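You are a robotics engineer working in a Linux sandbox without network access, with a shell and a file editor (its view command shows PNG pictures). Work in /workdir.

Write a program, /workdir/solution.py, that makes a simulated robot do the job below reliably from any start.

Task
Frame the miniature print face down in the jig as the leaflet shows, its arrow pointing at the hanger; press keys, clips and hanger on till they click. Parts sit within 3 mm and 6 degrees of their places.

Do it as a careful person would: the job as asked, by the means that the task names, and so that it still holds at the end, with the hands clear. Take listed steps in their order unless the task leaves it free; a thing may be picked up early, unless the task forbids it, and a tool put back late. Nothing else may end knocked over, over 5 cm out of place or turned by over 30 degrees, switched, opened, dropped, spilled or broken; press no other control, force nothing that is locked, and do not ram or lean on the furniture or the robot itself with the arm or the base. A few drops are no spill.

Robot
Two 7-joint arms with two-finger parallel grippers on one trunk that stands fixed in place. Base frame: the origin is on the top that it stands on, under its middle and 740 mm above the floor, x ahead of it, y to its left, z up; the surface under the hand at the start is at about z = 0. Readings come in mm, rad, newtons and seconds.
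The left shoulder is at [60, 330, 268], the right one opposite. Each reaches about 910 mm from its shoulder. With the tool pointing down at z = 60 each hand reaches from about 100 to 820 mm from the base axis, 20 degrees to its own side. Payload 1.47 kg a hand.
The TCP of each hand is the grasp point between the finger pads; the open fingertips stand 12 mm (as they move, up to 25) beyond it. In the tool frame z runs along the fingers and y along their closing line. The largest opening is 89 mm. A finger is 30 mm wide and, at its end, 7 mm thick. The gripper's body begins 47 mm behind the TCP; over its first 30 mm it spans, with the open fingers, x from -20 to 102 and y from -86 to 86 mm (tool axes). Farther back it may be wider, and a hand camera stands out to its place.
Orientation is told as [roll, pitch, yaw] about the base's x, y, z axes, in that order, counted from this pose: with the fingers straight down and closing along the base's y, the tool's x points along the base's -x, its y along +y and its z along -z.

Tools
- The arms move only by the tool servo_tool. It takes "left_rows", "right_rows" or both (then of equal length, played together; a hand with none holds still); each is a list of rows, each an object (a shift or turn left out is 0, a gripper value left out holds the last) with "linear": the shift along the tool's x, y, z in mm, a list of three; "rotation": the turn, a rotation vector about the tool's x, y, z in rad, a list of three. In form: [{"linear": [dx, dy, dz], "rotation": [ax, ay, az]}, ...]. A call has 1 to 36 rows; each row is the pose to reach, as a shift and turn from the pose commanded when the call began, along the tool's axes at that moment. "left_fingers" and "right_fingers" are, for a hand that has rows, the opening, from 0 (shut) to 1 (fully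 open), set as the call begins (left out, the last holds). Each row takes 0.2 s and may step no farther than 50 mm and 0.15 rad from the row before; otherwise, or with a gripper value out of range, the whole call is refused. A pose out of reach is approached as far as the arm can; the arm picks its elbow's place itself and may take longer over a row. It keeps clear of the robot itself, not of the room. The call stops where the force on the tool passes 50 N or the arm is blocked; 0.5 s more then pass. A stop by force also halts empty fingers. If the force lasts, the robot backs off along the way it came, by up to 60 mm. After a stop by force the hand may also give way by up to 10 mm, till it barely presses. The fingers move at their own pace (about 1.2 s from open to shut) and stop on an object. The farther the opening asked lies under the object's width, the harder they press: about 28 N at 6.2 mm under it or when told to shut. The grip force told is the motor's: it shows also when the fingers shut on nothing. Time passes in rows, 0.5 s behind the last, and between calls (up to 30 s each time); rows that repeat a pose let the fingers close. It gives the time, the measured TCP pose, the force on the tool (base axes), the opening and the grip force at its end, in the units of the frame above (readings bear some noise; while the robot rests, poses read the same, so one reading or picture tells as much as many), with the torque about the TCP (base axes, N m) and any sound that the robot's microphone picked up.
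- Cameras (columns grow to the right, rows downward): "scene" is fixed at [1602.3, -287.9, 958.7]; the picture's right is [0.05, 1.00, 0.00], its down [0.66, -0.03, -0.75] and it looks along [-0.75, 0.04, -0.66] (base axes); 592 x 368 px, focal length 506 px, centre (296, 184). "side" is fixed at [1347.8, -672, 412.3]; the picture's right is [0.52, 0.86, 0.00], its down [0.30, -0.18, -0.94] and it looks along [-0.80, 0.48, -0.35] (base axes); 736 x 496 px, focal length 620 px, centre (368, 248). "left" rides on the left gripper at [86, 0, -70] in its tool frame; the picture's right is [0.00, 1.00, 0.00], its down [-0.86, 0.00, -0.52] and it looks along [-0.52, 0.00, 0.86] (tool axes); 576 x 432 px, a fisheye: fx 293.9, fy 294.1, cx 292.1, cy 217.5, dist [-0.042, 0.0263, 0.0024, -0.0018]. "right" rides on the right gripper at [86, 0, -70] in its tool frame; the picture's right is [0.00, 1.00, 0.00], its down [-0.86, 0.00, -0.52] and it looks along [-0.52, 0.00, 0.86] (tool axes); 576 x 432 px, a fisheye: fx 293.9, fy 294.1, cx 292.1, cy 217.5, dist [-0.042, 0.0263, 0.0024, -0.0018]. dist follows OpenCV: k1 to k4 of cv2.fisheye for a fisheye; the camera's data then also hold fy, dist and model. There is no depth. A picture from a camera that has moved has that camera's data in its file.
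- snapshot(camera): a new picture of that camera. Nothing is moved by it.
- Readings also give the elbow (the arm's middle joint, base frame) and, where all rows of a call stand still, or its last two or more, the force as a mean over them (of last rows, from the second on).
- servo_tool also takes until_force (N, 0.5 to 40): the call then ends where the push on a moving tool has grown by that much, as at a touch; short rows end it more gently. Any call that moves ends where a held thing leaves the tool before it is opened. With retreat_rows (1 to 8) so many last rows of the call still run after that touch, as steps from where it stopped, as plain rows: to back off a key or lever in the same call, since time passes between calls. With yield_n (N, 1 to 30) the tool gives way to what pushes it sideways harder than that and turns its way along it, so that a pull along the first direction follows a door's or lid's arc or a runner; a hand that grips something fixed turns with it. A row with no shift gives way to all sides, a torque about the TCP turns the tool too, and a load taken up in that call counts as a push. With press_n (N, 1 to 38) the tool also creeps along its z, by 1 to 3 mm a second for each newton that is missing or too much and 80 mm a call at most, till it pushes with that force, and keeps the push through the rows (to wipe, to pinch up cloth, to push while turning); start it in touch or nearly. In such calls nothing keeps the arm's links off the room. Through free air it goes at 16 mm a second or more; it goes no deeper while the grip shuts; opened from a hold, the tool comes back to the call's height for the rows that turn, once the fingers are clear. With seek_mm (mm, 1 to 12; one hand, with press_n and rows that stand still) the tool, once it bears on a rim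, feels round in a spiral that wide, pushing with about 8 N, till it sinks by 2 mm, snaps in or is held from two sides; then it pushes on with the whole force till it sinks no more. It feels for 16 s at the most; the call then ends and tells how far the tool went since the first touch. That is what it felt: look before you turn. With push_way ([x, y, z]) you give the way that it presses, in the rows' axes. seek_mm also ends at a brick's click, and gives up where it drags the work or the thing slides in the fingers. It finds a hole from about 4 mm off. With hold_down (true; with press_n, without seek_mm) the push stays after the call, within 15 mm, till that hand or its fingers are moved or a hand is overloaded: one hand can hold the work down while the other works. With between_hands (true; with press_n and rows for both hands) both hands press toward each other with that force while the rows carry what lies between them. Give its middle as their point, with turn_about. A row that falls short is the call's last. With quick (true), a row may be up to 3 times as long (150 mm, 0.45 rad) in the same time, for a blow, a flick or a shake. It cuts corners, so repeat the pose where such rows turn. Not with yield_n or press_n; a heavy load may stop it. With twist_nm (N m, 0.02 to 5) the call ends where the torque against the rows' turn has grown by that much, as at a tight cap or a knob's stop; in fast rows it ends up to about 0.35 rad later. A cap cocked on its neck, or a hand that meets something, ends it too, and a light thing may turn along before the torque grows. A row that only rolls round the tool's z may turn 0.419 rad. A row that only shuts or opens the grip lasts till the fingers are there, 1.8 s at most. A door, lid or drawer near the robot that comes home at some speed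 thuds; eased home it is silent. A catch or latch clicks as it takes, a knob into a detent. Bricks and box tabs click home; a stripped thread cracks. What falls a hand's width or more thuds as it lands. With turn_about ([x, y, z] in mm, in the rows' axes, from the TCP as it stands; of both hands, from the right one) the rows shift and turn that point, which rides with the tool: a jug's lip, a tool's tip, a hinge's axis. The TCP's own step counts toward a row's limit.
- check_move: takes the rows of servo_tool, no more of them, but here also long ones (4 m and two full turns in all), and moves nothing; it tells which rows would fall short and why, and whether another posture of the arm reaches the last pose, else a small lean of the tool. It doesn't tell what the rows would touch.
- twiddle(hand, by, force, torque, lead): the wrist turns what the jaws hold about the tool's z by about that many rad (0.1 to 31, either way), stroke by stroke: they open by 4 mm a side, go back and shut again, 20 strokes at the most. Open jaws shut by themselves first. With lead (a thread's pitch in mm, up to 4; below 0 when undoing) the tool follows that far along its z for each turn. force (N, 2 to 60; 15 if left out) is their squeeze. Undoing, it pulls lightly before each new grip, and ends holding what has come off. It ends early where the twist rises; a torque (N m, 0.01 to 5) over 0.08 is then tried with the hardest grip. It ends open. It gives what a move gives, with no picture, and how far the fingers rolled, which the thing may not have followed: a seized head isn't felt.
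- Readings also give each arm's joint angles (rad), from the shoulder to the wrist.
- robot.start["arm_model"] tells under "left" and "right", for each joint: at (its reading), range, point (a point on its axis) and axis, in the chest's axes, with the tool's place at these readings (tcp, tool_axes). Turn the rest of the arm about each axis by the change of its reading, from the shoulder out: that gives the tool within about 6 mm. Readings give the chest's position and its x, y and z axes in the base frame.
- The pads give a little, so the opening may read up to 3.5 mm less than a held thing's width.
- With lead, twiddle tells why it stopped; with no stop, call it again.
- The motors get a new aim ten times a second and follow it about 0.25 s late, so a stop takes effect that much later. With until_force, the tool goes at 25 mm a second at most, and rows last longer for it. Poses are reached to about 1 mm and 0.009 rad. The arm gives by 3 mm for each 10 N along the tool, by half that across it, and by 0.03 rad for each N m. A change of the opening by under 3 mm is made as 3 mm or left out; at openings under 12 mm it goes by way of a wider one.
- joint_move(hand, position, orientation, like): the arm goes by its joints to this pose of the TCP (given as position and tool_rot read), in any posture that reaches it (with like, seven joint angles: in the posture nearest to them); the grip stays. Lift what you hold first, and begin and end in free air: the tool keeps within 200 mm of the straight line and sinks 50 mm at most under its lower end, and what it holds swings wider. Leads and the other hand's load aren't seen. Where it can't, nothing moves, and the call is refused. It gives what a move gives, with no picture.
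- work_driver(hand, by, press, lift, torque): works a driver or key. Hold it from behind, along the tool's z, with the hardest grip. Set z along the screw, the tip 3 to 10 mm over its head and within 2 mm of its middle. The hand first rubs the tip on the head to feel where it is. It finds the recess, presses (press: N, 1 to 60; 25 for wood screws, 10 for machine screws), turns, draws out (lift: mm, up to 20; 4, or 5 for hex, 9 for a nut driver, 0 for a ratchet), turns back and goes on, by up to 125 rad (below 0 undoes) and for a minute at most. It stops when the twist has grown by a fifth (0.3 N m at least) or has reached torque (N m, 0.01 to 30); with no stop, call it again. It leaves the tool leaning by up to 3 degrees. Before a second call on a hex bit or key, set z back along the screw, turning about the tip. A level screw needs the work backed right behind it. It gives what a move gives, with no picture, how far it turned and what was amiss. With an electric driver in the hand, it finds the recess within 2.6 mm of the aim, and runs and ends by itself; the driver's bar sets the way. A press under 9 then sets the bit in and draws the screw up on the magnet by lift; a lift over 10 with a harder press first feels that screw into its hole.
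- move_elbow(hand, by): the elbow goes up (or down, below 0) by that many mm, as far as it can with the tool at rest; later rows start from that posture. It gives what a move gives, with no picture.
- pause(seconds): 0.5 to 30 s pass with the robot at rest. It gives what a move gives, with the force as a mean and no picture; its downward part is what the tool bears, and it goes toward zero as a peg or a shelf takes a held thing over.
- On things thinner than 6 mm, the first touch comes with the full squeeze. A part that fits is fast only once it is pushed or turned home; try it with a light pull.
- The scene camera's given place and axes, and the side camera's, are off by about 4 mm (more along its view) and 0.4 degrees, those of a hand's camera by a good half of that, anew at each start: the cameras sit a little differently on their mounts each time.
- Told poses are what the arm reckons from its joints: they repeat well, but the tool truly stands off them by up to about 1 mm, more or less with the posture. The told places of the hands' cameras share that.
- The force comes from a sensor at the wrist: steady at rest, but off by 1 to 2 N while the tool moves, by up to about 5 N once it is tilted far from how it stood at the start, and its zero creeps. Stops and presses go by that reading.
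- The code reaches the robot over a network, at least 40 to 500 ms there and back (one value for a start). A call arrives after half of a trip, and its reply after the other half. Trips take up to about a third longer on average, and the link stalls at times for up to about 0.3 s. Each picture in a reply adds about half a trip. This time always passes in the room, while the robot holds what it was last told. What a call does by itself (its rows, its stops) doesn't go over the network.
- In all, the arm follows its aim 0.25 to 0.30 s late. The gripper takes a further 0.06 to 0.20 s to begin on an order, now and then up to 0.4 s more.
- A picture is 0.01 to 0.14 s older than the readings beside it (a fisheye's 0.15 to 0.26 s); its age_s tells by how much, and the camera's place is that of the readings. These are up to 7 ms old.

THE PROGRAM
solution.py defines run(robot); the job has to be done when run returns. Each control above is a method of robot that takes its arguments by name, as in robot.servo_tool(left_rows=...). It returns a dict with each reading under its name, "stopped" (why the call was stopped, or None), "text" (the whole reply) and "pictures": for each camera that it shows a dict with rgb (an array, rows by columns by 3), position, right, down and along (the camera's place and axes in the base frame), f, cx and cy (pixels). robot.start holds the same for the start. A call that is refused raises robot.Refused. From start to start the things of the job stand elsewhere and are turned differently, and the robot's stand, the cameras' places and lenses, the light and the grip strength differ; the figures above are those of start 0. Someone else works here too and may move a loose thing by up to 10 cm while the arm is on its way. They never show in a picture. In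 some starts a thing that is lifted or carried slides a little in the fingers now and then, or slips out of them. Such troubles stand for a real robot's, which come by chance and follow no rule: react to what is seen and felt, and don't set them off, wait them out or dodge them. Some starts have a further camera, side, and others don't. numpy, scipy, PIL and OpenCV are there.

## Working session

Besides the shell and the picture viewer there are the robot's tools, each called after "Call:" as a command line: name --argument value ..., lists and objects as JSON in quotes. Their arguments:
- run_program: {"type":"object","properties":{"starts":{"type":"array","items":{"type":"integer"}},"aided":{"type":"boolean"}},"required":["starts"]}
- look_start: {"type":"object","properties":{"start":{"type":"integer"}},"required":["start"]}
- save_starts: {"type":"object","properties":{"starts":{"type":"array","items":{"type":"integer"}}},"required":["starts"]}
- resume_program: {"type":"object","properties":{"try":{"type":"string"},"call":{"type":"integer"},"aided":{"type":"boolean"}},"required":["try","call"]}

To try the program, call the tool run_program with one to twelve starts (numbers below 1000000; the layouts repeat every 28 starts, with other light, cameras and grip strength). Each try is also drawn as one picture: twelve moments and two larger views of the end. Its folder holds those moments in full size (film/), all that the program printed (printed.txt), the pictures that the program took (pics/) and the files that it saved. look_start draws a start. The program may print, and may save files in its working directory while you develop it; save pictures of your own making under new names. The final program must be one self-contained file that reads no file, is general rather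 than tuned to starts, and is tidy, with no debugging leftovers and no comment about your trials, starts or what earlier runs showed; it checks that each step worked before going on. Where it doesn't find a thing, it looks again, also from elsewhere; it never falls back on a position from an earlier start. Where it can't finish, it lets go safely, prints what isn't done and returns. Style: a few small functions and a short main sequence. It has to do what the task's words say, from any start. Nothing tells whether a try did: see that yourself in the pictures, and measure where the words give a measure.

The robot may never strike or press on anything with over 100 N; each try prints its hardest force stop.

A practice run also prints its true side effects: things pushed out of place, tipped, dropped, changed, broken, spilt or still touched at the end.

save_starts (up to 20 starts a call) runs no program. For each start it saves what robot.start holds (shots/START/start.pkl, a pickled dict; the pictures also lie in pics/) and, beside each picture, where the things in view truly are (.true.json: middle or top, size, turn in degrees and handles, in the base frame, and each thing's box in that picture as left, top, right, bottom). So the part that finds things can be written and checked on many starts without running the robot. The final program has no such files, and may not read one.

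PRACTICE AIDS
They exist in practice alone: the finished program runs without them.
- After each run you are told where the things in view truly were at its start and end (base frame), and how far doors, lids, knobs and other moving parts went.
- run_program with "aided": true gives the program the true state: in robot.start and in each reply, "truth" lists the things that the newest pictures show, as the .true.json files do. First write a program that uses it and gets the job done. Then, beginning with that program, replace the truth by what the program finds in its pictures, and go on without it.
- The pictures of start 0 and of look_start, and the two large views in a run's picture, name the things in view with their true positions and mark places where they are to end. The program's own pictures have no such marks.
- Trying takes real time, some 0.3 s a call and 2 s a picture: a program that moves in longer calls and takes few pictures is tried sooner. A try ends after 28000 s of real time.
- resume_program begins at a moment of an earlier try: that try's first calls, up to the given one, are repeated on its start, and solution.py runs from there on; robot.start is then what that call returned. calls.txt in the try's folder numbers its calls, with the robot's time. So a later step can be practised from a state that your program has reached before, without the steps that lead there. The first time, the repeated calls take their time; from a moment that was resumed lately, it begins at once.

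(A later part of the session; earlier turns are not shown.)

```bash
cd /workdir/dev; ls; wc -l p*_*.py; cat mk.sh
```

```text
coarse.pkl
data.py
e_clip.py
e_flat.py
e_jm.py
e_reach.py
e_steps.py
e_topple.py
ed.py
exp_head.py
f.sh
fingers0.py
fit0.py
head.py
kin0.py
lib.py
looks.py
mk.sh
mkexp.py
p1_geom.py
p2_view.py
p3_find.py
p4_arm.py
p5_survey.py
p6_parts.py
p7_bench.py
p8_steps.py
p9_main.py
sheet.py
sm.py
sol.py
st.py
t.py
t_arm.py
t_coarse.py
t_far.py
t_find.py
t_links.py
t_rail.py
t_surv.py
t_survey.py
tr.py
x24.pkl
  204 p1_geom.py
  152 p2_view.py
   93 p3_find.py
  201 p4_arm.py
   54 p5_survey.py
  320 p6_parts.py
  476 p7_bench.py
  242 p8_steps.py
   97 p9_main.py
 1839 total
#!/bin/bash
# builds dev/sol.py from the parts
cd /workdir/dev; cat p[0-9]_*.py > sol.py
```

```bash
cd /workdir/dev; cat p1_geom.py p2_view.py
```

```text
"""Frames a miniature print face down in the jig, step by step as the leaflet shows.

Lengths are mm. A pose is a 4 x 4 matrix in the base frame. A part's frame lies in the middle of
its underside with x along it. A hand's frame lies at the TCP, x toward its camera, z toward the wrist.
"""
from contextlib import suppress
from dataclasses import dataclass
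from itertools import product

import cv2
import numpy as np
from scipy.ndimage import gaussian_filter1d
from scipy.optimize import linprog
from scipy.spatial import cKDTree
from scipy.spatial.transform import Rotation
from scipy.stats import qmc

BOARD_Z = 9.0
BOARD_HALF, BOARD_SHIFT = (172.0, 378.0), 16.0
PLATE_H, RAIL_H, LIP_H = 14.0, 18.0, 4.0
LEAFLET_SIZE, LEAFLET_LEAN = (420.0, 310.0), np.radians(30)
FULL_OPEN = 89.0


class Trouble(Exception):
    """A step didn't work out."""


# ---------------------------------------------------------------- poses

def pose(x=0.0, y=0.0, z=0.0, yaw=0.0, pitch=0.0, roll=0.0):
    return frame((x, y, z), Rotation.from_euler("xyz", [roll, pitch, yaw]).as_matrix())


def frame(position, axes):
    result = np.eye(4)
    result[:3, :3], result[:3, 3] = axes, position
    return result


def step(six):
    """Pose from a shift and a rotation vector."""
    return frame(six[:3], cv2.Rodrigues(np.array(six[3:], float))[0])


def six_of(place):
    return np.r_[place[:3, 3], Rotation.from_matrix(place[:3, :3]).as_rotvec()]


def apply(place, points):
    return np.asarray(points, float) @ place[:3, :3].T + place[:3, 3]


def between(first, second, share):
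    return first @ step(share * six_of(inv(first) @ second))


def raised(place, by):
    return pose(z=by) @ place


def either_way(place):
    return [place, place @ pose(yaw=np.pi)]


def yaw_of(place):
    return np.arctan2(place[1, 0], place[0, 0])


def tilt_of(place):
    return np.arccos(np.clip(place[2, 2], -1, 1))


def apart(first, second):
    return np.hypot(*(first[:2, 3] - second[:2, 3]))


def wrap(angle, period=2 * np.pi):
    return (angle + period / 2) % period - period / 2


inv = np.linalg.inv


# ---------------------------------------------------------------- shapes

def box(half_x, half_y, x=0.0, y=0.0):
    return np.array([(1, 1), (-1, 1), (-1, -1), (1, -1)]) * (half_x, half_y) + (x, y)


def disc(radius, x=0.0, y=0.0):
    angles = np.arange(20) * np.pi / 10
    return radius * np.c_[np.cos(angles), np.sin(angles)] + (x, y)


class Shape:
    """A solid made of upright prisms (outline, bottom, top), less any holes right through it."""
    CELL = 0.2

    def __init__(self, prisms, holes=(), period=2 * np.pi, spacing=2.0, skip=lambda points: np.zeros(len(points), bool)):
        self.period = period
        self.prisms = [(self._anticlockwise(outline), low, high) for outline, low, high in prisms]
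        self.holes = [(self._anticlockwise(outline)[::-1], low, high) for outline, low, high in holes]
        corners = np.vstack([outline for outline, _, _ in self.prisms])
        self.low, self.high = corners.min(0) - 1, corners.max(0) + 1
        self.height = max(high for _, _, high in self.prisms)
        self.radius = np.hypot(*corners.T).max()
        self._rasterise()
        edges = np.vstack([self._edges(*prism, spacing) for prism in self.prisms + self.holes])
        buried = self.contains(edges[:, :3] + 0.6 * (edges[:, 6:9] + edges[:, 9:]))
        self.edges = edges[~buried & ~skip(edges[:, :3])]

    @staticmethod
    def _anticlockwise(outline):
        outline = np.array(outline, float)
        return outline if cv2.contourArea(outline.astype(np.float32), True) > 0 else outline[::-1]

    def _rasterise(self):
        size = tuple(((self.high - self.low) / self.CELL).astype(int)[::-1])
        self.under, self.top = np.full(size, np.inf, np.float32), np.full(size, -np.inf, np.float32)
        for outline, low, high in self.prisms:
            mask = np.zeros(size, np.uint8)
            for polygon, value in [(outline, 1)] + [(hole[0], 0) for hole in self.holes]:
                cv2.fillPoly(mask, [np.round((polygon - self.low) / self.CELL).astype(np.int32)], value)
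            inside = cv2.erode(mask, np.ones((3, 3), np.uint8)) > 0
            self.under[inside] = np.minimum(self.under[inside], low)
            self.top[inside] = np.maximum(self.top[inside], high)

    @staticmethod
    def _edges(outline, low, high, spacing):
        """Rows of point, direction and the normals of the two faces that meet there."""
        sides = np.roll(outline, -1, 0) - outline
        lengths = np.hypot(*sides.T)
        along = np.c_[sides / lengths[:, None], np.zeros(len(sides))]
        out = np.cross(along, (0, 0, 1))
        shares = lambda length: (np.arange(max(1, int(length / spacing))) + 1) / (max(1, int(length / spacing)) + 1)
        rows = []
        for k, corner in enumerate(outline):
            for share, (z, up) in product(shares(lengths[k]), ((low, -1), (high, 1))):
                rows.append(np.r_[corner + share * sides[k], z, along[k], out[k], 0, 0, up])
            for share in shares(high - low) if high - low > 3 else ():
                rows.append(np.r_[corner, low + share * (high - low), 0, 0, 1, out[k - 1], out[k]])
        return np.array(rows)

    def span(self, points):
        """Underside and top of the solid over each point."""
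        cells = np.round((points[..., :2] - self.low) / self.CELL).astype(int)
        col, row = (np.clip(cells[..., k], 0, self.top.shape[1 - k] - 1) for k in (0, 1))
        return self.under[row, col], self.top[row, col]

    def contains(self, points):
        under, top = self.span(points)
        return (points[..., 2] > under - 0.01) & (points[..., 2] < top - 0.1)

    def hides(self, points, eye):
        """Which points (own frame) the solid hides from an eye above it."""
        rays = (eye - points) / np.maximum(eye[2] - points[:, 2:], 1)
        start = np.maximum(points[:, 2:] + 0.4, min(low for _, low, _ in self.prisms))
        heights = start + np.linspace(0, 1, 40) ** 1.5 * np.maximum(self.height - start, 0)
        return self.contains(points[:, None] + (heights - points[:, 2:])[..., None] * rays[:, None]).any(1)

    def seen_edges(self, eye):
        points, _, first, second = np.split(self.edges, 4, axis=1)
        facing = [((eye - points) * normal).sum(1) > 0 for normal in (first, second)]
        faint = (self.edges[:, 5] == 1) | ((first * second).sum(1) > 0.9)
        edges = self.edges[np.where(faint, facing[0] ^ facing[1], facing[0] | facing[1])]
        return edges[~self.hides(edges[:, :3], eye)]

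    def moved_edges(self, link):
        return np.c_[apply(link, self.edges[:, :3]), (self.edges[:, 3:].reshape(-1, 3) @ link[:3, :3].T).reshape(-1, 9)]

    def toppled(self, turn):
        """The same solid as it lies after such a turn."""
        points = apply(turn, self.edges[:, :3])
        size = np.ptp(points, axis=0)
        link = pose(*(-points.min(0) - size * (0.5, 0.5, 0))) @ turn
        shape = Shape([(box(*size[:2] / 2), 0, size[2])], spacing=100)
        rows, cols, levels = np.meshgrid(*map(np.arange, shape.top.shape), np.arange(0, size[2], 0.3), indexing="ij")
        grid = np.stack([cols * self.CELL + shape.low[0], rows * self.CELL + shape.low[1], levels], -1)
        inside = self.contains(apply(inv(link), grid))
        shape.under, shape.top = np.where(inside, levels, np.inf).min(2), np.where(inside, levels, -np.inf).max(2)
        shape.edges = self.moved_edges(link)
        return shape


def rail_shape(half):
    """A mitred rail: pin in the middle, half a key pocket in each end, the lip on the +y side."""
    pocket = apply(pose(half - 14.9, -0.1, yaw=-3 * np.pi / 4),
                   [(0, 3.5, 0), (9.6, 6.25, 0), (9.6, -6.25, 0), (0, -3.5, 0)])[:, :2]
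    end = np.vstack([(half, -15), pocket, (half - 30, 15)])
    lip = [(half - 30, 15), (half - 35, 20), (35 - half, 20), (30 - half, 15)]
    return Shape([(np.vstack([end, end[::-1] * (-1, 1)]), 0, RAIL_H), (lip, 0, LIP_H), (disc(2.2), RAIL_H, RAIL_H + 6)],
                 skip=lambda points: np.hypot(*points[:, :2].T) < 3)


def tip_depth(opening):
    """How far the fingertips stand beyond the TCP."""
    return np.interp(opening, [0, 12, 20, 30, 45, 55, 70, 89], [25.0, 25.3, 25.4, 25.2, 23.9, 22.2, 18.9, 12.4])


CORNERS = [(np.array([(91.4, 24.4), (91.4, 58.8), (50.5, 58.8), (50.5, 74.1), (106.7, 74.1), (106.7, 24.4)]) * signs,
            PLATE_H, PLATE_H + 8) for signs in product((1, -1), repeat=2)]
JIG_CORNERS = Shape(CORNERS, period=np.pi)
JIG = Shape([(box(106.7, 74.1), 0, PLATE_H)] + CORNERS, spacing=3, skip=lambda points: points[:, 2] < PLATE_H)


# ---------------------------------------------------------------- pictures

CAMERA_IN_HAND = frame((85.7, 0, 70.4), np.c_[(0, -1, 0), (-0.8559, 0, 0.5171), (-0.5171, 0, -0.8559)])


def camera_place(picture):
    axes = np.c_[picture["right"], picture["down"], picture["along"]]
    return frame(picture["position"], Rotation.from_matrix(axes).as_matrix())


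class View:
    """A picture and where it was taken from. A hand's picture also tells where the hand stood."""

    def __init__(self, picture, mount=CAMERA_IN_HAND, opening=None, offset=(0, 0, 0)):
        self.rgb = np.asarray(picture["rgb"], np.float32)
        self.lens = picture
        self.place = camera_place(picture)
        self.hand = inv(pose(*offset)) @ self.place @ inv(CAMERA_IN_HAND)
        self.free = np.zeros(self.rgb.shape[:2], np.uint8)
        self.free[4:-4, 4:-4] = 1
        if opening is not None:
            self.place = self.hand @ mount
            self._mask_hand(opening)

    def _mask_hand(self, opening):
        rows, cols = np.indices(self.free.shape)
        self.free[(np.hypot(cols - self.lens["cx"], rows - self.lens["cy"]) > 1.06 * self.lens["f"])] = 0
        tip, gap = -tip_depth(opening), opening / 2
        blocks = [((-15, 15), (gap - 0.7, gap + 7.7), (tip - 0.7, tip + 38)),
                  ((-9, 9), (gap, gap + 14), (tip + 12, tip + 45)),
                  ((-18, 18), (gap, gap + 21), (tip + 32, 60)),
                  ((-15, 18), (gap + 15, 90), (tip + 40, 70)),
                  ((-20, 21), (-1, 50), (46, 70))]
        for (xs, ys, zs), side in product(blocks, (1, -1)):
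            corners = np.array(list(product(xs, np.linspace(*ys, 4) * side, zs)))
            outline = cv2.convexHull(np.round(self.project(apply(self.hand, corners))).astype(np.int32))
            cv2.fillConvexPoly(self.free, outline, 0)

    def project(self, points):
        x, y, z = np.moveaxis(apply(inv(self.place), points), -1, 0)
        lens = self.lens
        if lens.get("model") == "fisheye":
            radius = np.hypot(x, y) + 1e-9
            angle = np.minimum(np.arctan2(radius, z), 1.5)
            scale = angle * np.polyval(np.r_[np.asarray(lens["dist"])[::-1], 1], angle ** 2) / radius
        else:
            scale = 1 / np.maximum(z, 1e-3)
        return np.stack([lens["cx"] + lens["f"] * x * scale, lens["cy"] + lens.get("fy", lens["f"]) * y * scale], -1)

    def sees(self, points):
        return read(self.free, self.project(points), cv2.INTER_NEAREST) > 0


def read(image, pixels, method=cv2.INTER_LINEAR):
    flat = np.clip(pixels, -99, 9999).astype(np.float32)
    flat = flat if flat.ndim == 3 else flat.reshape(-1, 1, 2)
    if not flat.size:
        return np.zeros(pixels.shape[:-1] + image.shape[2:])
    return cv2.remap(image, flat, None, method).reshape(pixels.shape[:-1] + image.shape[2:])


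# ---------------------------------------------------------------- fitting shapes to edges

SUBSTEP = 0.5
CLEAR_EDGE = 6.0
TRIALS = 2 * qmc.Halton(6, scramble=False).random(3000) - 1


def edge_profiles(view, shape, place, others, reach):
    """Edge strength across each visible model edge, and how a small move of the shape shifts that edge."""
    edges = shape.seen_edges(apply(inv(place), view.place[:3, 3]))
    points = apply(place, edges[:, :3])
    shown = view.sees(points)
    for other, where in others:
        shown &= ~other.hides(apply(inv(where), points), apply(inv(where), view.place[:3, 3]))
    edges, pixels = edges[shown], view.project(points[shown])
    along = view.project(apply(place, edges[:, :3] + 0.1 * edges[:, 3:6])) - pixels
    along /= np.linalg.norm(along, axis=1, keepdims=True) + 1e-9
    across = along[:, ::-1] * (1, -1)
    moves = np.diag([0.1] * 3 + [0.001] * 3)
    slopes = np.stack([((view.project(apply(place @ step(move), edges[:, :3])) - pixels) * across).sum(1) / move.sum()
                       for move in moves], 1)
    count = int(reach / SUBSTEP) + 4
    lines = pixels[:, None] + (np.arange(-count, count + 1) * SUBSTEP)[:, None] * across[:, None]
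    colours = sum(read(view.rgb, lines + k * along[:, None], cv2.INTER_CUBIC) for k in (-1, 0, 1)) / 3
    strength = np.linalg.norm(gaussian_filter1d(colours, 0.6 / SUBSTEP, axis=1, order=1), axis=2) / SUBSTEP
    return strength * read(view.free, lines, cv2.INTER_NEAREST), slopes


def nearest_edges(strength, reach):
    """Offset in pixels of the likeliest edge in each profile, and its weight."""
    offsets = (np.arange(strength.shape[1]) - strength.shape[1] // 2) * SUBSTEP
    left, middle, right = strength[:, :-2], strength[:, 1:-1], strength[:, 2:]
    peaks = (middle > left) & (middle >= right) & (np.minimum(left, right) > 0) & (abs(offsets[1:-1]) <= reach)
    merit = peaks * np.minimum(middle, 4 * CLEAR_EDGE) * np.exp(-(offsets[1:-1] / reach) ** 2)
    best = (np.arange(len(strength)), merit.argmax(1))
    bend = np.minimum(left[best] - 2 * middle[best] + right[best], -1e-6)
    found = offsets[best[1] + 1] + SUBSTEP * (left[best] - right[best]) / (2 * bend)
    return found * peaks[best], peaks[best] * np.clip(middle[best] / CLEAR_EDGE - 0.7, 0, 1)


def robust_solve(slopes, offsets, weights, reach, sigma, so_far=0.0):
    """The change that best explains the edge offsets, stray edges counting little, within a prior of sigma."""
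    change = np.zeros(slopes.shape[1])
    for _ in range(4):
        trust = weights / (1 + ((offsets - slopes @ change) / (reach / 3)) ** 2)
        weighted = slopes.T * trust * min(1.0, 60 / max(weights.sum(), 1)) / 0.5 ** 2
        change = np.linalg.solve(weighted @ slopes + np.diag(sigma ** -2.0), weighted @ offsets - so_far / sigma ** 2)
    return change


@dataclass
class Fit:
    place: np.ndarray
    support: float = 0.0
    count: int = 0


def fit(views, shape, guess, spread, others=()):
    """Moves the shape onto the edges in the views. spread: how far off the guess may be, per axis and turn."""
    spread = np.maximum(spread, 1e-5)

    def profiles(place, reach):
        found = [edge_profiles(view, shape, place, others, reach) for view in views]
        return np.vstack([strength for strength, _ in found]), np.vstack([slopes for _, slopes in found])

    strength, slopes = profiles(guess, 16) if views else ((), ())
    if len(strength) < 8:
        return Fit(guess)
    trials = np.vstack([np.zeros(6), TRIALS]) * spread
    columns = np.clip(np.round(trials @ slopes.T / SUBSTEP) + strength.shape[1] // 2, 0, strength.shape[1] - 1)
    softened = gaussian_filter1d(np.sqrt(np.minimum(strength, 5 * CLEAR_EDGE)), 1.0, axis=1)
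    scores = softened[np.arange(len(strength)), columns.astype(int)].mean(1) - 0.02 * ((trials / spread) ** 2).sum(1)
    move = trials[scores.argmax()]
    for reach in (3.0, 2.0, 1.5, 1.5):
        strength, slopes = profiles(guess @ step(move), reach)
        offsets, weights = nearest_edges(strength, reach)
        change = robust_solve(slopes, offsets, weights, reach, spread / 2, move)
        move = move + change
    agree = weights * (abs(offsets - slopes @ change) < 0.9)
    return Fit(guess @ step(move), agree.sum() / max(len(agree), 1), len(agree))


def narrowed(views, shape, seeds, spread, allowed=lambda place: True):
    """The best fits from many rough guesses, each tried again from where it ended."""
    fits = [fit(views, shape, seed, spread) for seed in seeds]
    for share in (0.8, 0.4):
        fits = sorted((found for found in fits if allowed(found.place)), key=lambda found: -found.support)[:10]
        fits = [max(found, fit(views, shape, found.place, np.multiply(share, spread)), key=lambda found: found.support) for found in fits]
    return fits
```

```bash
cd /workdir/dev; cat p3_find.py p4_arm.py p5_survey.py
```

```text
# ---------------------------------------------------------------- searching top views

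def ground(origin, half, z, cell):
    """Grid of points at height z around origin, rows along its y."""
    x, y = np.meshgrid(*(np.arange(-int(size / cell), int(size / cell) + 1) * cell for size in half))
    return apply(origin, np.dstack([x, y, np.full(x.shape, z - origin[2, 3])]))


def top_view(views, images, points, levels=(0,)):
    """What the images show at all these levels over each point, near and steep views counting most."""
    total, weights = 0, 0
    for view, image in zip(views, images):
        rays = view.place[:3, 3] - points
        pixels = [view.project(points + (0, 0, level)) for level in levels]
        seen = np.min([read(view.free, each, cv2.INTER_NEAREST) for each in pixels], 0)
        weight = seen * (rays[..., 2] * view.lens["f"] / (rays ** 2).sum(-1)) ** 2
        total, weights = total + weight * np.min([read(image, each) for each in pixels], 0), weights + weight
    return (total / np.maximum(weights, 1e-9)).astype(np.float32)


def pattern(shape, yaw, cell, rim):
    """Filter that rewards the shape's footprint and punishes a rim around it."""
    size = shape.radius + rim + cell
    inside = np.isfinite(shape.span(ground(pose(yaw=-yaw), (size, size), 0, cell))[1])
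    around = (cv2.distanceTransform(np.uint8(~inside), cv2.DIST_L2, 3) * cell <= rim) & ~inside
    return np.float32(inside / inside.sum() - around / around.sum())


def matches(evidence, points, shape, rim, count):
    """The best matches of the shape's footprint in a top view, as (score, pose)."""
    across = points[0, 1] - points[0, 0]
    cell, base = np.linalg.norm(across), np.arctan2(across[1], across[0])
    best, turns = np.full(evidence.shape, -1, np.float32), np.zeros(evidence.shape)
    for yaw in np.arange(0, shape.period, min(0.26, 2.5 * cell / shape.radius)):
        score = cv2.filter2D(evidence, -1, pattern(shape, yaw, cell, rim), borderType=cv2.BORDER_CONSTANT)
        turns[score > best] = yaw
        best = np.maximum(best, score)
    found = []
    for _ in range(count):
        row, col = np.unravel_index(best.argmax(), best.shape)
        found.append((float(best[row, col]), pose(*points[row, col], yaw=base + turns[row, col])))
        cv2.circle(best, (int(col), int(row)), int(0.6 * shape.radius / cell), -1, -1)
    return found


def ramp(value, low, high):
    return np.clip((value - low) / (high - low), 0, 1)


def find_jig(views):
    """The jig, from its four green corners, with x pointing away from the robot; or None."""
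    logs = [np.log(cv2.GaussianBlur(view.rgb, (0, 0), 0.7) + 10) for view in views]
    green = [ramp(log[..., 1] - log[..., 0], 0.05, 0.25) for log in logs]
    points = ground(pose(500, -200), (400, 500), BOARD_Z + JIG.height, 3.0)
    score, place = matches(top_view(views, green, points), points, JIG_CORNERS, 15, 1)[0]
    if score < 0.25:
        return None
    return fit(views, JIG, pose(*place[:2, 3], BOARD_Z, wrap(yaw_of(place), np.pi)), (9, 9, 0, 0, 0, 0.06)).place


def leaflet_points(along, up):
    """Points of the leaflet in its own frame: origin in the middle of its foot, x toward the reader."""
    along, up = np.broadcast_arrays(along, up)
    return np.stack([-up * np.sin(LEAFLET_LEAN), along, up * np.cos(LEAFLET_LEAN)], -1)


def find_leaflet(views, jig):
    """The leaflet that leans behind the board, from its four edges."""
    share = np.linspace(0.03, 0.97, 20)
    half, height = LEAFLET_SIZE[0] / 2, LEAFLET_SIZE[1]
    points = np.vstack([leaflet_points(half * (2 * share - 1), up) for up in (0, height)]
                       + [leaflet_points(along, height * share) for along in (-half, half)])
    ways = np.repeat([leaflet_points(1.0, 0.0), leaflet_points(0.0, 1.0)], 40, axis=0)
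    middle = apply(jig, (-200, 0, -BOARD_Z))
    shifts = ground(pose(yaw=yaw_of(jig)), (80, 160), 0, 5.0).reshape(-1, 1, 3)
    places = [pose(*middle, yaw_of(jig) + turn) for turn in np.arange(-0.4, 0.4, 0.025)]
    table = np.zeros((len(places), len(shifts)))
    for view in views:
        blur = 4.5 * view.lens["f"] / np.linalg.norm(view.place[:3, 3] - middle)
        soft = cv2.GaussianBlur(view.rgb, (0, 0), blur) * blur / 8
        slopes = [cv2.Sobel(soft, -1, *order) * view.free[..., None] for order in ((1, 0), (0, 1))]
        for scores, place in zip(table, places):
            way = view.project(apply(place, points + ways)) - view.project(apply(place, points))
            way /= np.linalg.norm(way, axis=1, keepdims=True) + 1e-9
            pixels = view.project(apply(place, points) + shifts)
            by_col, by_row = (read(slope, pixels) for slope in slopes)
            across = np.linalg.norm(by_col * way[:, 1:] - by_row * way[:, :1], axis=2)
            along = np.linalg.norm(by_col * way[:, :1] + by_row * way[:, 1:], axis=2)
            scores += np.clip(across - 2 * along, 0, 8).mean(1)
    turn, shift = np.unravel_index(table.argmax(), table.shape)
    return pose(*shifts[shift, 0]) @ places[turn]


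# ---------------------------------------------------------------- arms

HAND_TO_TOOL = np.diag([1.0, -1.0, -1.0, 1.0])
ROW_TIME = 0.2
ROOMY = 25.0
SAFE_Z = 66.0
TWISTS = (0.0, -0.5, 0.5, -1.0, -1.5, -1.9)
FINGERTIPS = np.array(list(product((-15, 15), (-40, 40), (-25,))), float)
HAND_BALLS = np.array([(0, 55, 62, 34), (0, -55, 62, 34), (0, 0, 110, 55), (82, 0, 76, 30), (50, 0, 90, 36),
                       (0, 45, 20, 18), (0, -45, 20, 18)], float)


class Arm:
    """One arm: its model, its last readings and the pose that it was last told to take."""

    def __init__(self, robot, side):
        self.robot, self.side, self.leaflet = robot, side, None
        self.model = {name: np.array(value) for name, value in robot.start["arm_model"][side].items()}
        self.chest = frame(robot.start["chest position"], np.transpose(robot.start["chest axes"]))
        self.shoulder = apply(self.chest, self.model["point"][0])
        self.clicks = 0
        self._note(robot.start)
        self.goal, self.load, self.held = self.hand, FINGERTIPS, None
        self.mount, self.offsets = CAMERA_IN_HAND, []

    def _note(self, reply):
        self.text, self.stopped = reply["text"], reply["stopped"]
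        self.clicks += any(line.startswith("heard") and ("snap" in line or "click" in line) for line in self.text.splitlines())
        self.joints = np.array(reply[self.side + "_joint angles"])
        self.opening = reply[self.side + "_gripper_width"]
        self.squeeze = reply[self.side + "_finger_force"]
        self.force = np.array(reply[self.side + "_contact_force"])
        roll, pitch, yaw = reply[self.side + "_tool_rot"]
        self.hand = pose(*reply[self.side + "_position"], yaw, pitch, roll) @ pose(yaw=np.pi)

    def _chain(self, joints):
        """Points and axes of the joints, and the hand's pose."""
        link, points, axes = self.chest, [], []
        for point, axis, turn in zip(self.model["point"], self.model["axis"], joints - self.model["at"]):
            points.append(apply(link, point))
            axes.append(link[:3, :3] @ axis)
            rotation = cv2.Rodrigues(axis * turn)[0]
            link = link @ frame(point - rotation @ point, rotation)
        tool = frame(self.model["tcp"], self.model["tool_axes"].T)
        return np.array(points), np.array(axes), link @ tool @ HAND_TO_TOOL

    def _solve(self, hand, joints):
        """Joint angles for a pose, with the upper arm's twist left as it is. None if out of reach."""
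        for _ in range(40):
            points, axes, now = self._chain(joints)
            miss = np.r_[(hand - now)[:3, 3] / 300, cv2.Rodrigues(hand[:3, :3] @ now[:3, :3].T)[0].ravel()]
            if np.linalg.norm(miss) < 1e-3:
                middle = self.model["range"].mean(1)
                joints = middle + wrap(joints - middle)
                inside = (abs(joints - middle) < self.model["range"][:, 1] - middle - 0.06).all()
                return joints if inside and joints[3] > 0.62 else None
            slopes = np.c_[np.cross(axes, now[:3, 3] - points) / 300, axes].T * (np.arange(7) != 2)
            change = slopes.T @ np.linalg.solve(slopes @ slopes.T + 1e-3 * np.eye(6), miss)
            joints = joints + change / max(1, 2 * abs(change).max())
        return None

    def _balls(self, joints):
        """Balls (middle, radius) that enclose the arm and the hand."""
        (shoulder, _, bend, elbow, wrist, _, flange), (_, side, upper, hinge, fore, across, _), hand = self._chain(joints)
        root = wrist + fore * ((elbow - wrist) @ fore)
        limbs = ((shoulder + 75 * side, shoulder + 65 * side + 85 * upper, 58), (shoulder + 65 * side + 40 * upper, shoulder + 130 * upper, 54),
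                 (shoulder + 80 * upper, bend - 20 * upper, 52), (elbow + 15 * hinge, elbow - 70 * hinge, 55),
                 (elbow - 70 * hinge, root + 50 * fore, 55), (root + 50 * fore, wrist, 52),
                 (wrist + 55 * across, wrist - 55 * across, 48), (wrist, flange, 55))
        return np.vstack([np.c_[np.linspace(start, end, 8), np.full(8, radius)] for start, end, radius in limbs]
                         + [np.c_[apply(hand, HAND_BALLS[:, :3]), HAND_BALLS[:, 3]]])

    def clearance(self, joints):
        """Gap between the arm and the leaflet, the trunk's pole or the board."""
        balls = self._balls(joints)
        local = apply(inv(self.leaflet), balls[:, :3])
        nearest = leaflet_points(np.clip(local[:, 1], -LEAFLET_SIZE[0] / 2, LEAFLET_SIZE[0] / 2),
                                 np.clip(local @ leaflet_points(0.0, 1.0), 0, LEAFLET_SIZE[1]))
        gaps = np.min([np.linalg.norm(local - nearest, axis=1), np.hypot(*balls[:, :2].T) - 45], 0) - balls[:, 3]
        return min(gaps.min(), (balls[:-2, 2] - balls[:-2, 3]).min() - BOARD_Z)

    def posture(self, hand, sink):
        """The elbow-up posture that keeps clearest of the room at a pose and so far under it, and that clearance."""
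        sign = 1 if self.side == "right" else -1
        bearing = np.arctan2(*(hand[:2, 3] - self.shoulder[:2])[::-1])
        best, widest = None, -6.0
        for twist in TWISTS:
            seed = np.array([sign * bearing - twist, 0.3, twist, 1.9, 0, 1.0, sign * wrap(bearing - yaw_of(hand))])
            low = self._solve(raised(hand, -sink), seed)
            high = None if low is None else self._solve(hand, low)
            if high is not None and abs(high - low).max() < 0.6 + sink / 200:
                gap = min(self.clearance(low), self.clearance(high))
                if gap > widest + 1:
                    best, widest = high, gap
            if widest > ROOMY:
                break
        return best, widest

    def room(self, hand, rise=0.0):
        """The clearance at a pose and up to so far over it; very low where it is out of reach."""
        joints, gap = self.posture(raised(hand, rise), rise)
        return -1e3 if joints is None or joints[3] < 0.72 else min(gap, ROOMY)

    def glide(self, target, speed=150.0, hold=0, opening=None, **options):
        """Straight move at about that many mm a second, then so many rows at rest."""
        while True:
            move = six_of(inv(self.goal @ HAND_TO_TOOL) @ target @ HAND_TO_TOOL)
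            count = int(max(np.linalg.norm(move[:3]) / (speed * ROW_TIME), np.linalg.norm(move[3:]) / 0.13)) + 1
            shares = np.minimum(np.arange(1, min(count + hold, 36) + 1) / count, 1)
            rows = [{"linear": list(move[:3] * share), "rotation": list(move[3:] * share)} for share in shares]
            fingers = {} if opening is None else {self.side + "_fingers": float(np.clip(opening / FULL_OPEN, 0, 1))}
            self._note(self.robot.servo_tool(**{self.side + "_rows": rows}, **fingers, **options))
            if "press_n" in options or "measured one" in self.text:
                self.goal = self.hand
            elif self.stopped:
                way, gone = (target - self.goal)[:3, 3], (self.hand - self.goal)[:3, 3]
                self.goal = between(self.goal, target, gone @ way / max(way @ way, 1e-6))
            else:
                self.goal = between(self.goal, target, shares[-1])
            if self.stopped or shares[-1] == 1:
                return not self.stopped

    def shift(self, x=0.0, y=0.0, z=0.0, **options):
        return self.glide(pose(x, y, z) @ self.goal, **options)

    def set_opening(self, opening):
        self.glide(self.goal, hold=2 + int(abs(opening - self.opening) / 14), opening=opening)

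    def correct(self, target):
        """Goes to a nearby pose by a detour, as the motors ignore steps of under a millimetre."""
        self.glide(pose(3, 3, 5) @ target @ pose(yaw=0.02))
        self.glide(target, hold=2)

    def touch_down(self, depth):
        """Goes down till the tool touches something, by that much at the most."""
        self.shift(z=-depth, speed=15, until_force=3, hold=1)

    def press(self, *forces):
        """Pushes straight down with each force in turn, till something clicks, and eases off again."""
        clicks = self.clicks
        for force in forces:
            self.glide(self.goal, hold=6, press_n=force, yield_n=1)
            print('  press', force, self.hand[:3, 3], self.force)
            if self.clicks > clicks:
                break
        self.glide(self.goal, hold=5 + int(force / 12), press_n=1, yield_n=1)

    def _lowest(self, hand):
        return apply(hand, self.load)[:, 2].min()

    def _swing(self, joints, end, splits=2):
        """Goes to a pose by the joints. Where that is refused it goes in halves, or at last in a straight line."""
        angles = Rotation.from_matrix((end @ pose(yaw=np.pi))[:3, :3]).as_euler("xyz")
        try:
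            self._note(self.robot.joint_move(hand=self.side, position=list(end[:3, 3]), orientation=list(angles), like=list(joints)))
        except self.robot.Refused:
            print('  refused', splits, self.joints, joints)
            if not splits:
                return self.glide(end)
            middle = (self.joints + joints) / 2
            return self._swing(middle, self._chain(middle)[2], splits - 1) and self._swing(joints, end, splits - 1)
        self.goal = self.hand if self.stopped else end
        return not self.stopped

    def route(self, target, sink=0.0, floor=SAFE_Z):
        """The lowest clear way to a pose, as its raised start, its raised end and the joints there; or None."""
        for rise in (0, 20, 45, 80, 130, 200, 300):
            start, end = (raised(place, max(0, floor + rise - self._lowest(place))) for place in (self.goal, target))
            first, last = self._solve(start, self.joints), self.posture(end, sink + (end - target)[2, 3])[0]
            if last is None:
                continue
            path = np.linspace(self.joints if first is None else first, last, 16)[1:]
            least = 0.8 * min(self.clearance(path[0]), self.clearance(last), ROOMY) - 1
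            if all(self._lowest(self._chain(joints)[2]) > floor - 6 and self.clearance(joints) > least for joints in path):
                return start, end, last
        return None

    def travel(self, target, sink=0.0, floor=SAFE_Z):
        """Goes to a pose from which the hand can sink by that much, with fingers and load above the floor height on the way."""
        route = self.route(target, sink, floor)
        if route is None:
            raise Trouble("no clear way for the %s arm" % self.side)
        start, end, joints = route
        risen = start[2, 3] < self.goal[2, 3] + 1 or self.glide(start)
        if not (risen and self._swing(joints, end) and self.glide(target, hold=2)):
            raise Trouble("the %s arm was stopped on its way" % self.side)

    def look(self):
        """A picture. The camera's told place is steadier than the hand's, but stands off it by a fixed shift."""
        picture = self.robot.snapshot(camera=self.side)["pictures"][self.side]
        self.offsets.append((camera_place(picture) @ inv(CAMERA_IN_HAND) - self.hand)[:3, 3])
        return View(picture, self.mount, self.opening, np.mean(self.offsets, 0))


def camera_pose(point, distance, yaw, lean):
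    """Hand pose whose camera looks at the point from the side that yaw tells, leaning so far from the vertical."""
    hand = pose(yaw=yaw, pitch=lean - np.arcsin(-CAMERA_IN_HAND[0, 2]))
    camera = hand @ CAMERA_IN_HAND
    return pose(*(point - camera[:3, 3] - distance * camera[:3, 2])) @ hand


# ---------------------------------------------------------------- looking around

def views_of(arm, aims, distance, lean):
    """A picture for each aim, a point and a yaw: from that side or from the nearest one that the arm has room for, if any."""
    views = []
    for point, yaw in aims:
        options = [camera_pose(point, distance + farther, yaw + turn, lean + more)
                   for farther, more in ((0, 0), (0, -0.2), (60, 0.1)) for turn in (0, 0.4, -0.4, 0.9, -0.9, 1.6, -1.6)]
        hand = next((hand for gap in (15, 8, 2) for hand in options if arm.room(hand) >= gap and arm.route(hand)), None)
        if hand is not None:
            arm.travel(hand)
            views.append(arm.look())
    return views


def calibrate(arm, jig):
    """Finds the jig exactly, and how the camera sits on the hand, from pictures of the jig from all sides."""
    middle = apply(jig, (0, 0, PLATE_H))
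    views = views_of(arm, [(middle, yaw_of(jig) + turn) for turn in np.arange(-2, 2) * np.pi / 2], 180, 0.45)
    if len(views) < 3:
        raise Trouble("the jig is out of reach")
    jig = fit(views, JIG, jig, (6, 6, 0, 0, 0, 0.02)).place
    for reach in (7.0, 5.0, 3.0, 2.0, 1.5, 1.5):
        rows = []
        for view in views:
            view.place = view.hand @ arm.mount
            strength, slopes = edge_profiles(view, JIG, jig, (), reach)
            link = inv(jig) @ view.place
            by_mount = np.array([six_of(link @ step(-move) @ inv(link)) / 1e-4 for move in np.eye(6) * 1e-4]).T
            rows.append(np.c_[slopes[:, [0, 1, 5]], slopes @ by_mount, np.transpose(nearest_edges(strength, reach))])
        rows = np.vstack(rows)
        change = robust_solve(rows[:, :9], rows[:, 9], rows[:, 10], reach, np.array([9, 9, 0.1, 3, 3, 3, 0.01, 0.01, 0.01]))
        jig, arm.mount = jig @ pose(change[0], change[1], yaw=change[2]), arm.mount @ step(change[3:])
    return jig


def measure_leaflet(arm):
    """The leaflet's pose made exact by close pictures of its end beside the shoulder, where the arm has least room."""
    half, height = LEAFLET_SIZE[0] / 2, LEAFLET_SIZE[1]
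    sheet, middle = Shape([(box(height / 2, half), -2, 0)], spacing=5), pose(*leaflet_points(0.0, height / 2), pitch=np.pi / 2 - LEAFLET_LEAN)
    end = np.sign(apply(inv(arm.leaflet), arm.shoulder)[1])
    point = apply(arm.leaflet, leaflet_points(end * half, 0.7 * height))
    views = views_of(arm, [(point, yaw_of(arm.leaflet) + end * turn) for turn in (0.1, 0.7)], 260, 0.5)
    found = fit(views, sheet, arm.leaflet @ middle, (6, 10, 10, 0.02, 0.02, 0.03))
    found = fit(views, sheet, found.place, (3, 3, 3, 0.01, 0.01, 0.01))
    print('leaflet', len(views), found.support, six_of(inv(arm.leaflet) @ found.place @ inv(middle)))
    return found.place @ inv(middle) if found.support > 0.55 and len(views) > 1 else arm.leaflet


def survey_views(arm, jig, turn):
    spots = [(-50, y) for y in (50, 190, 330)] + [(100, y) for y in (330, 190, 50, -100, -250)] + [(-50, -250), (-50, -100)]
    return views_of(arm, [(apply(jig, (x, y, 0)), yaw_of(jig) - np.pi / 2 + turn) for x, y in spots], 250, 0.15)
```

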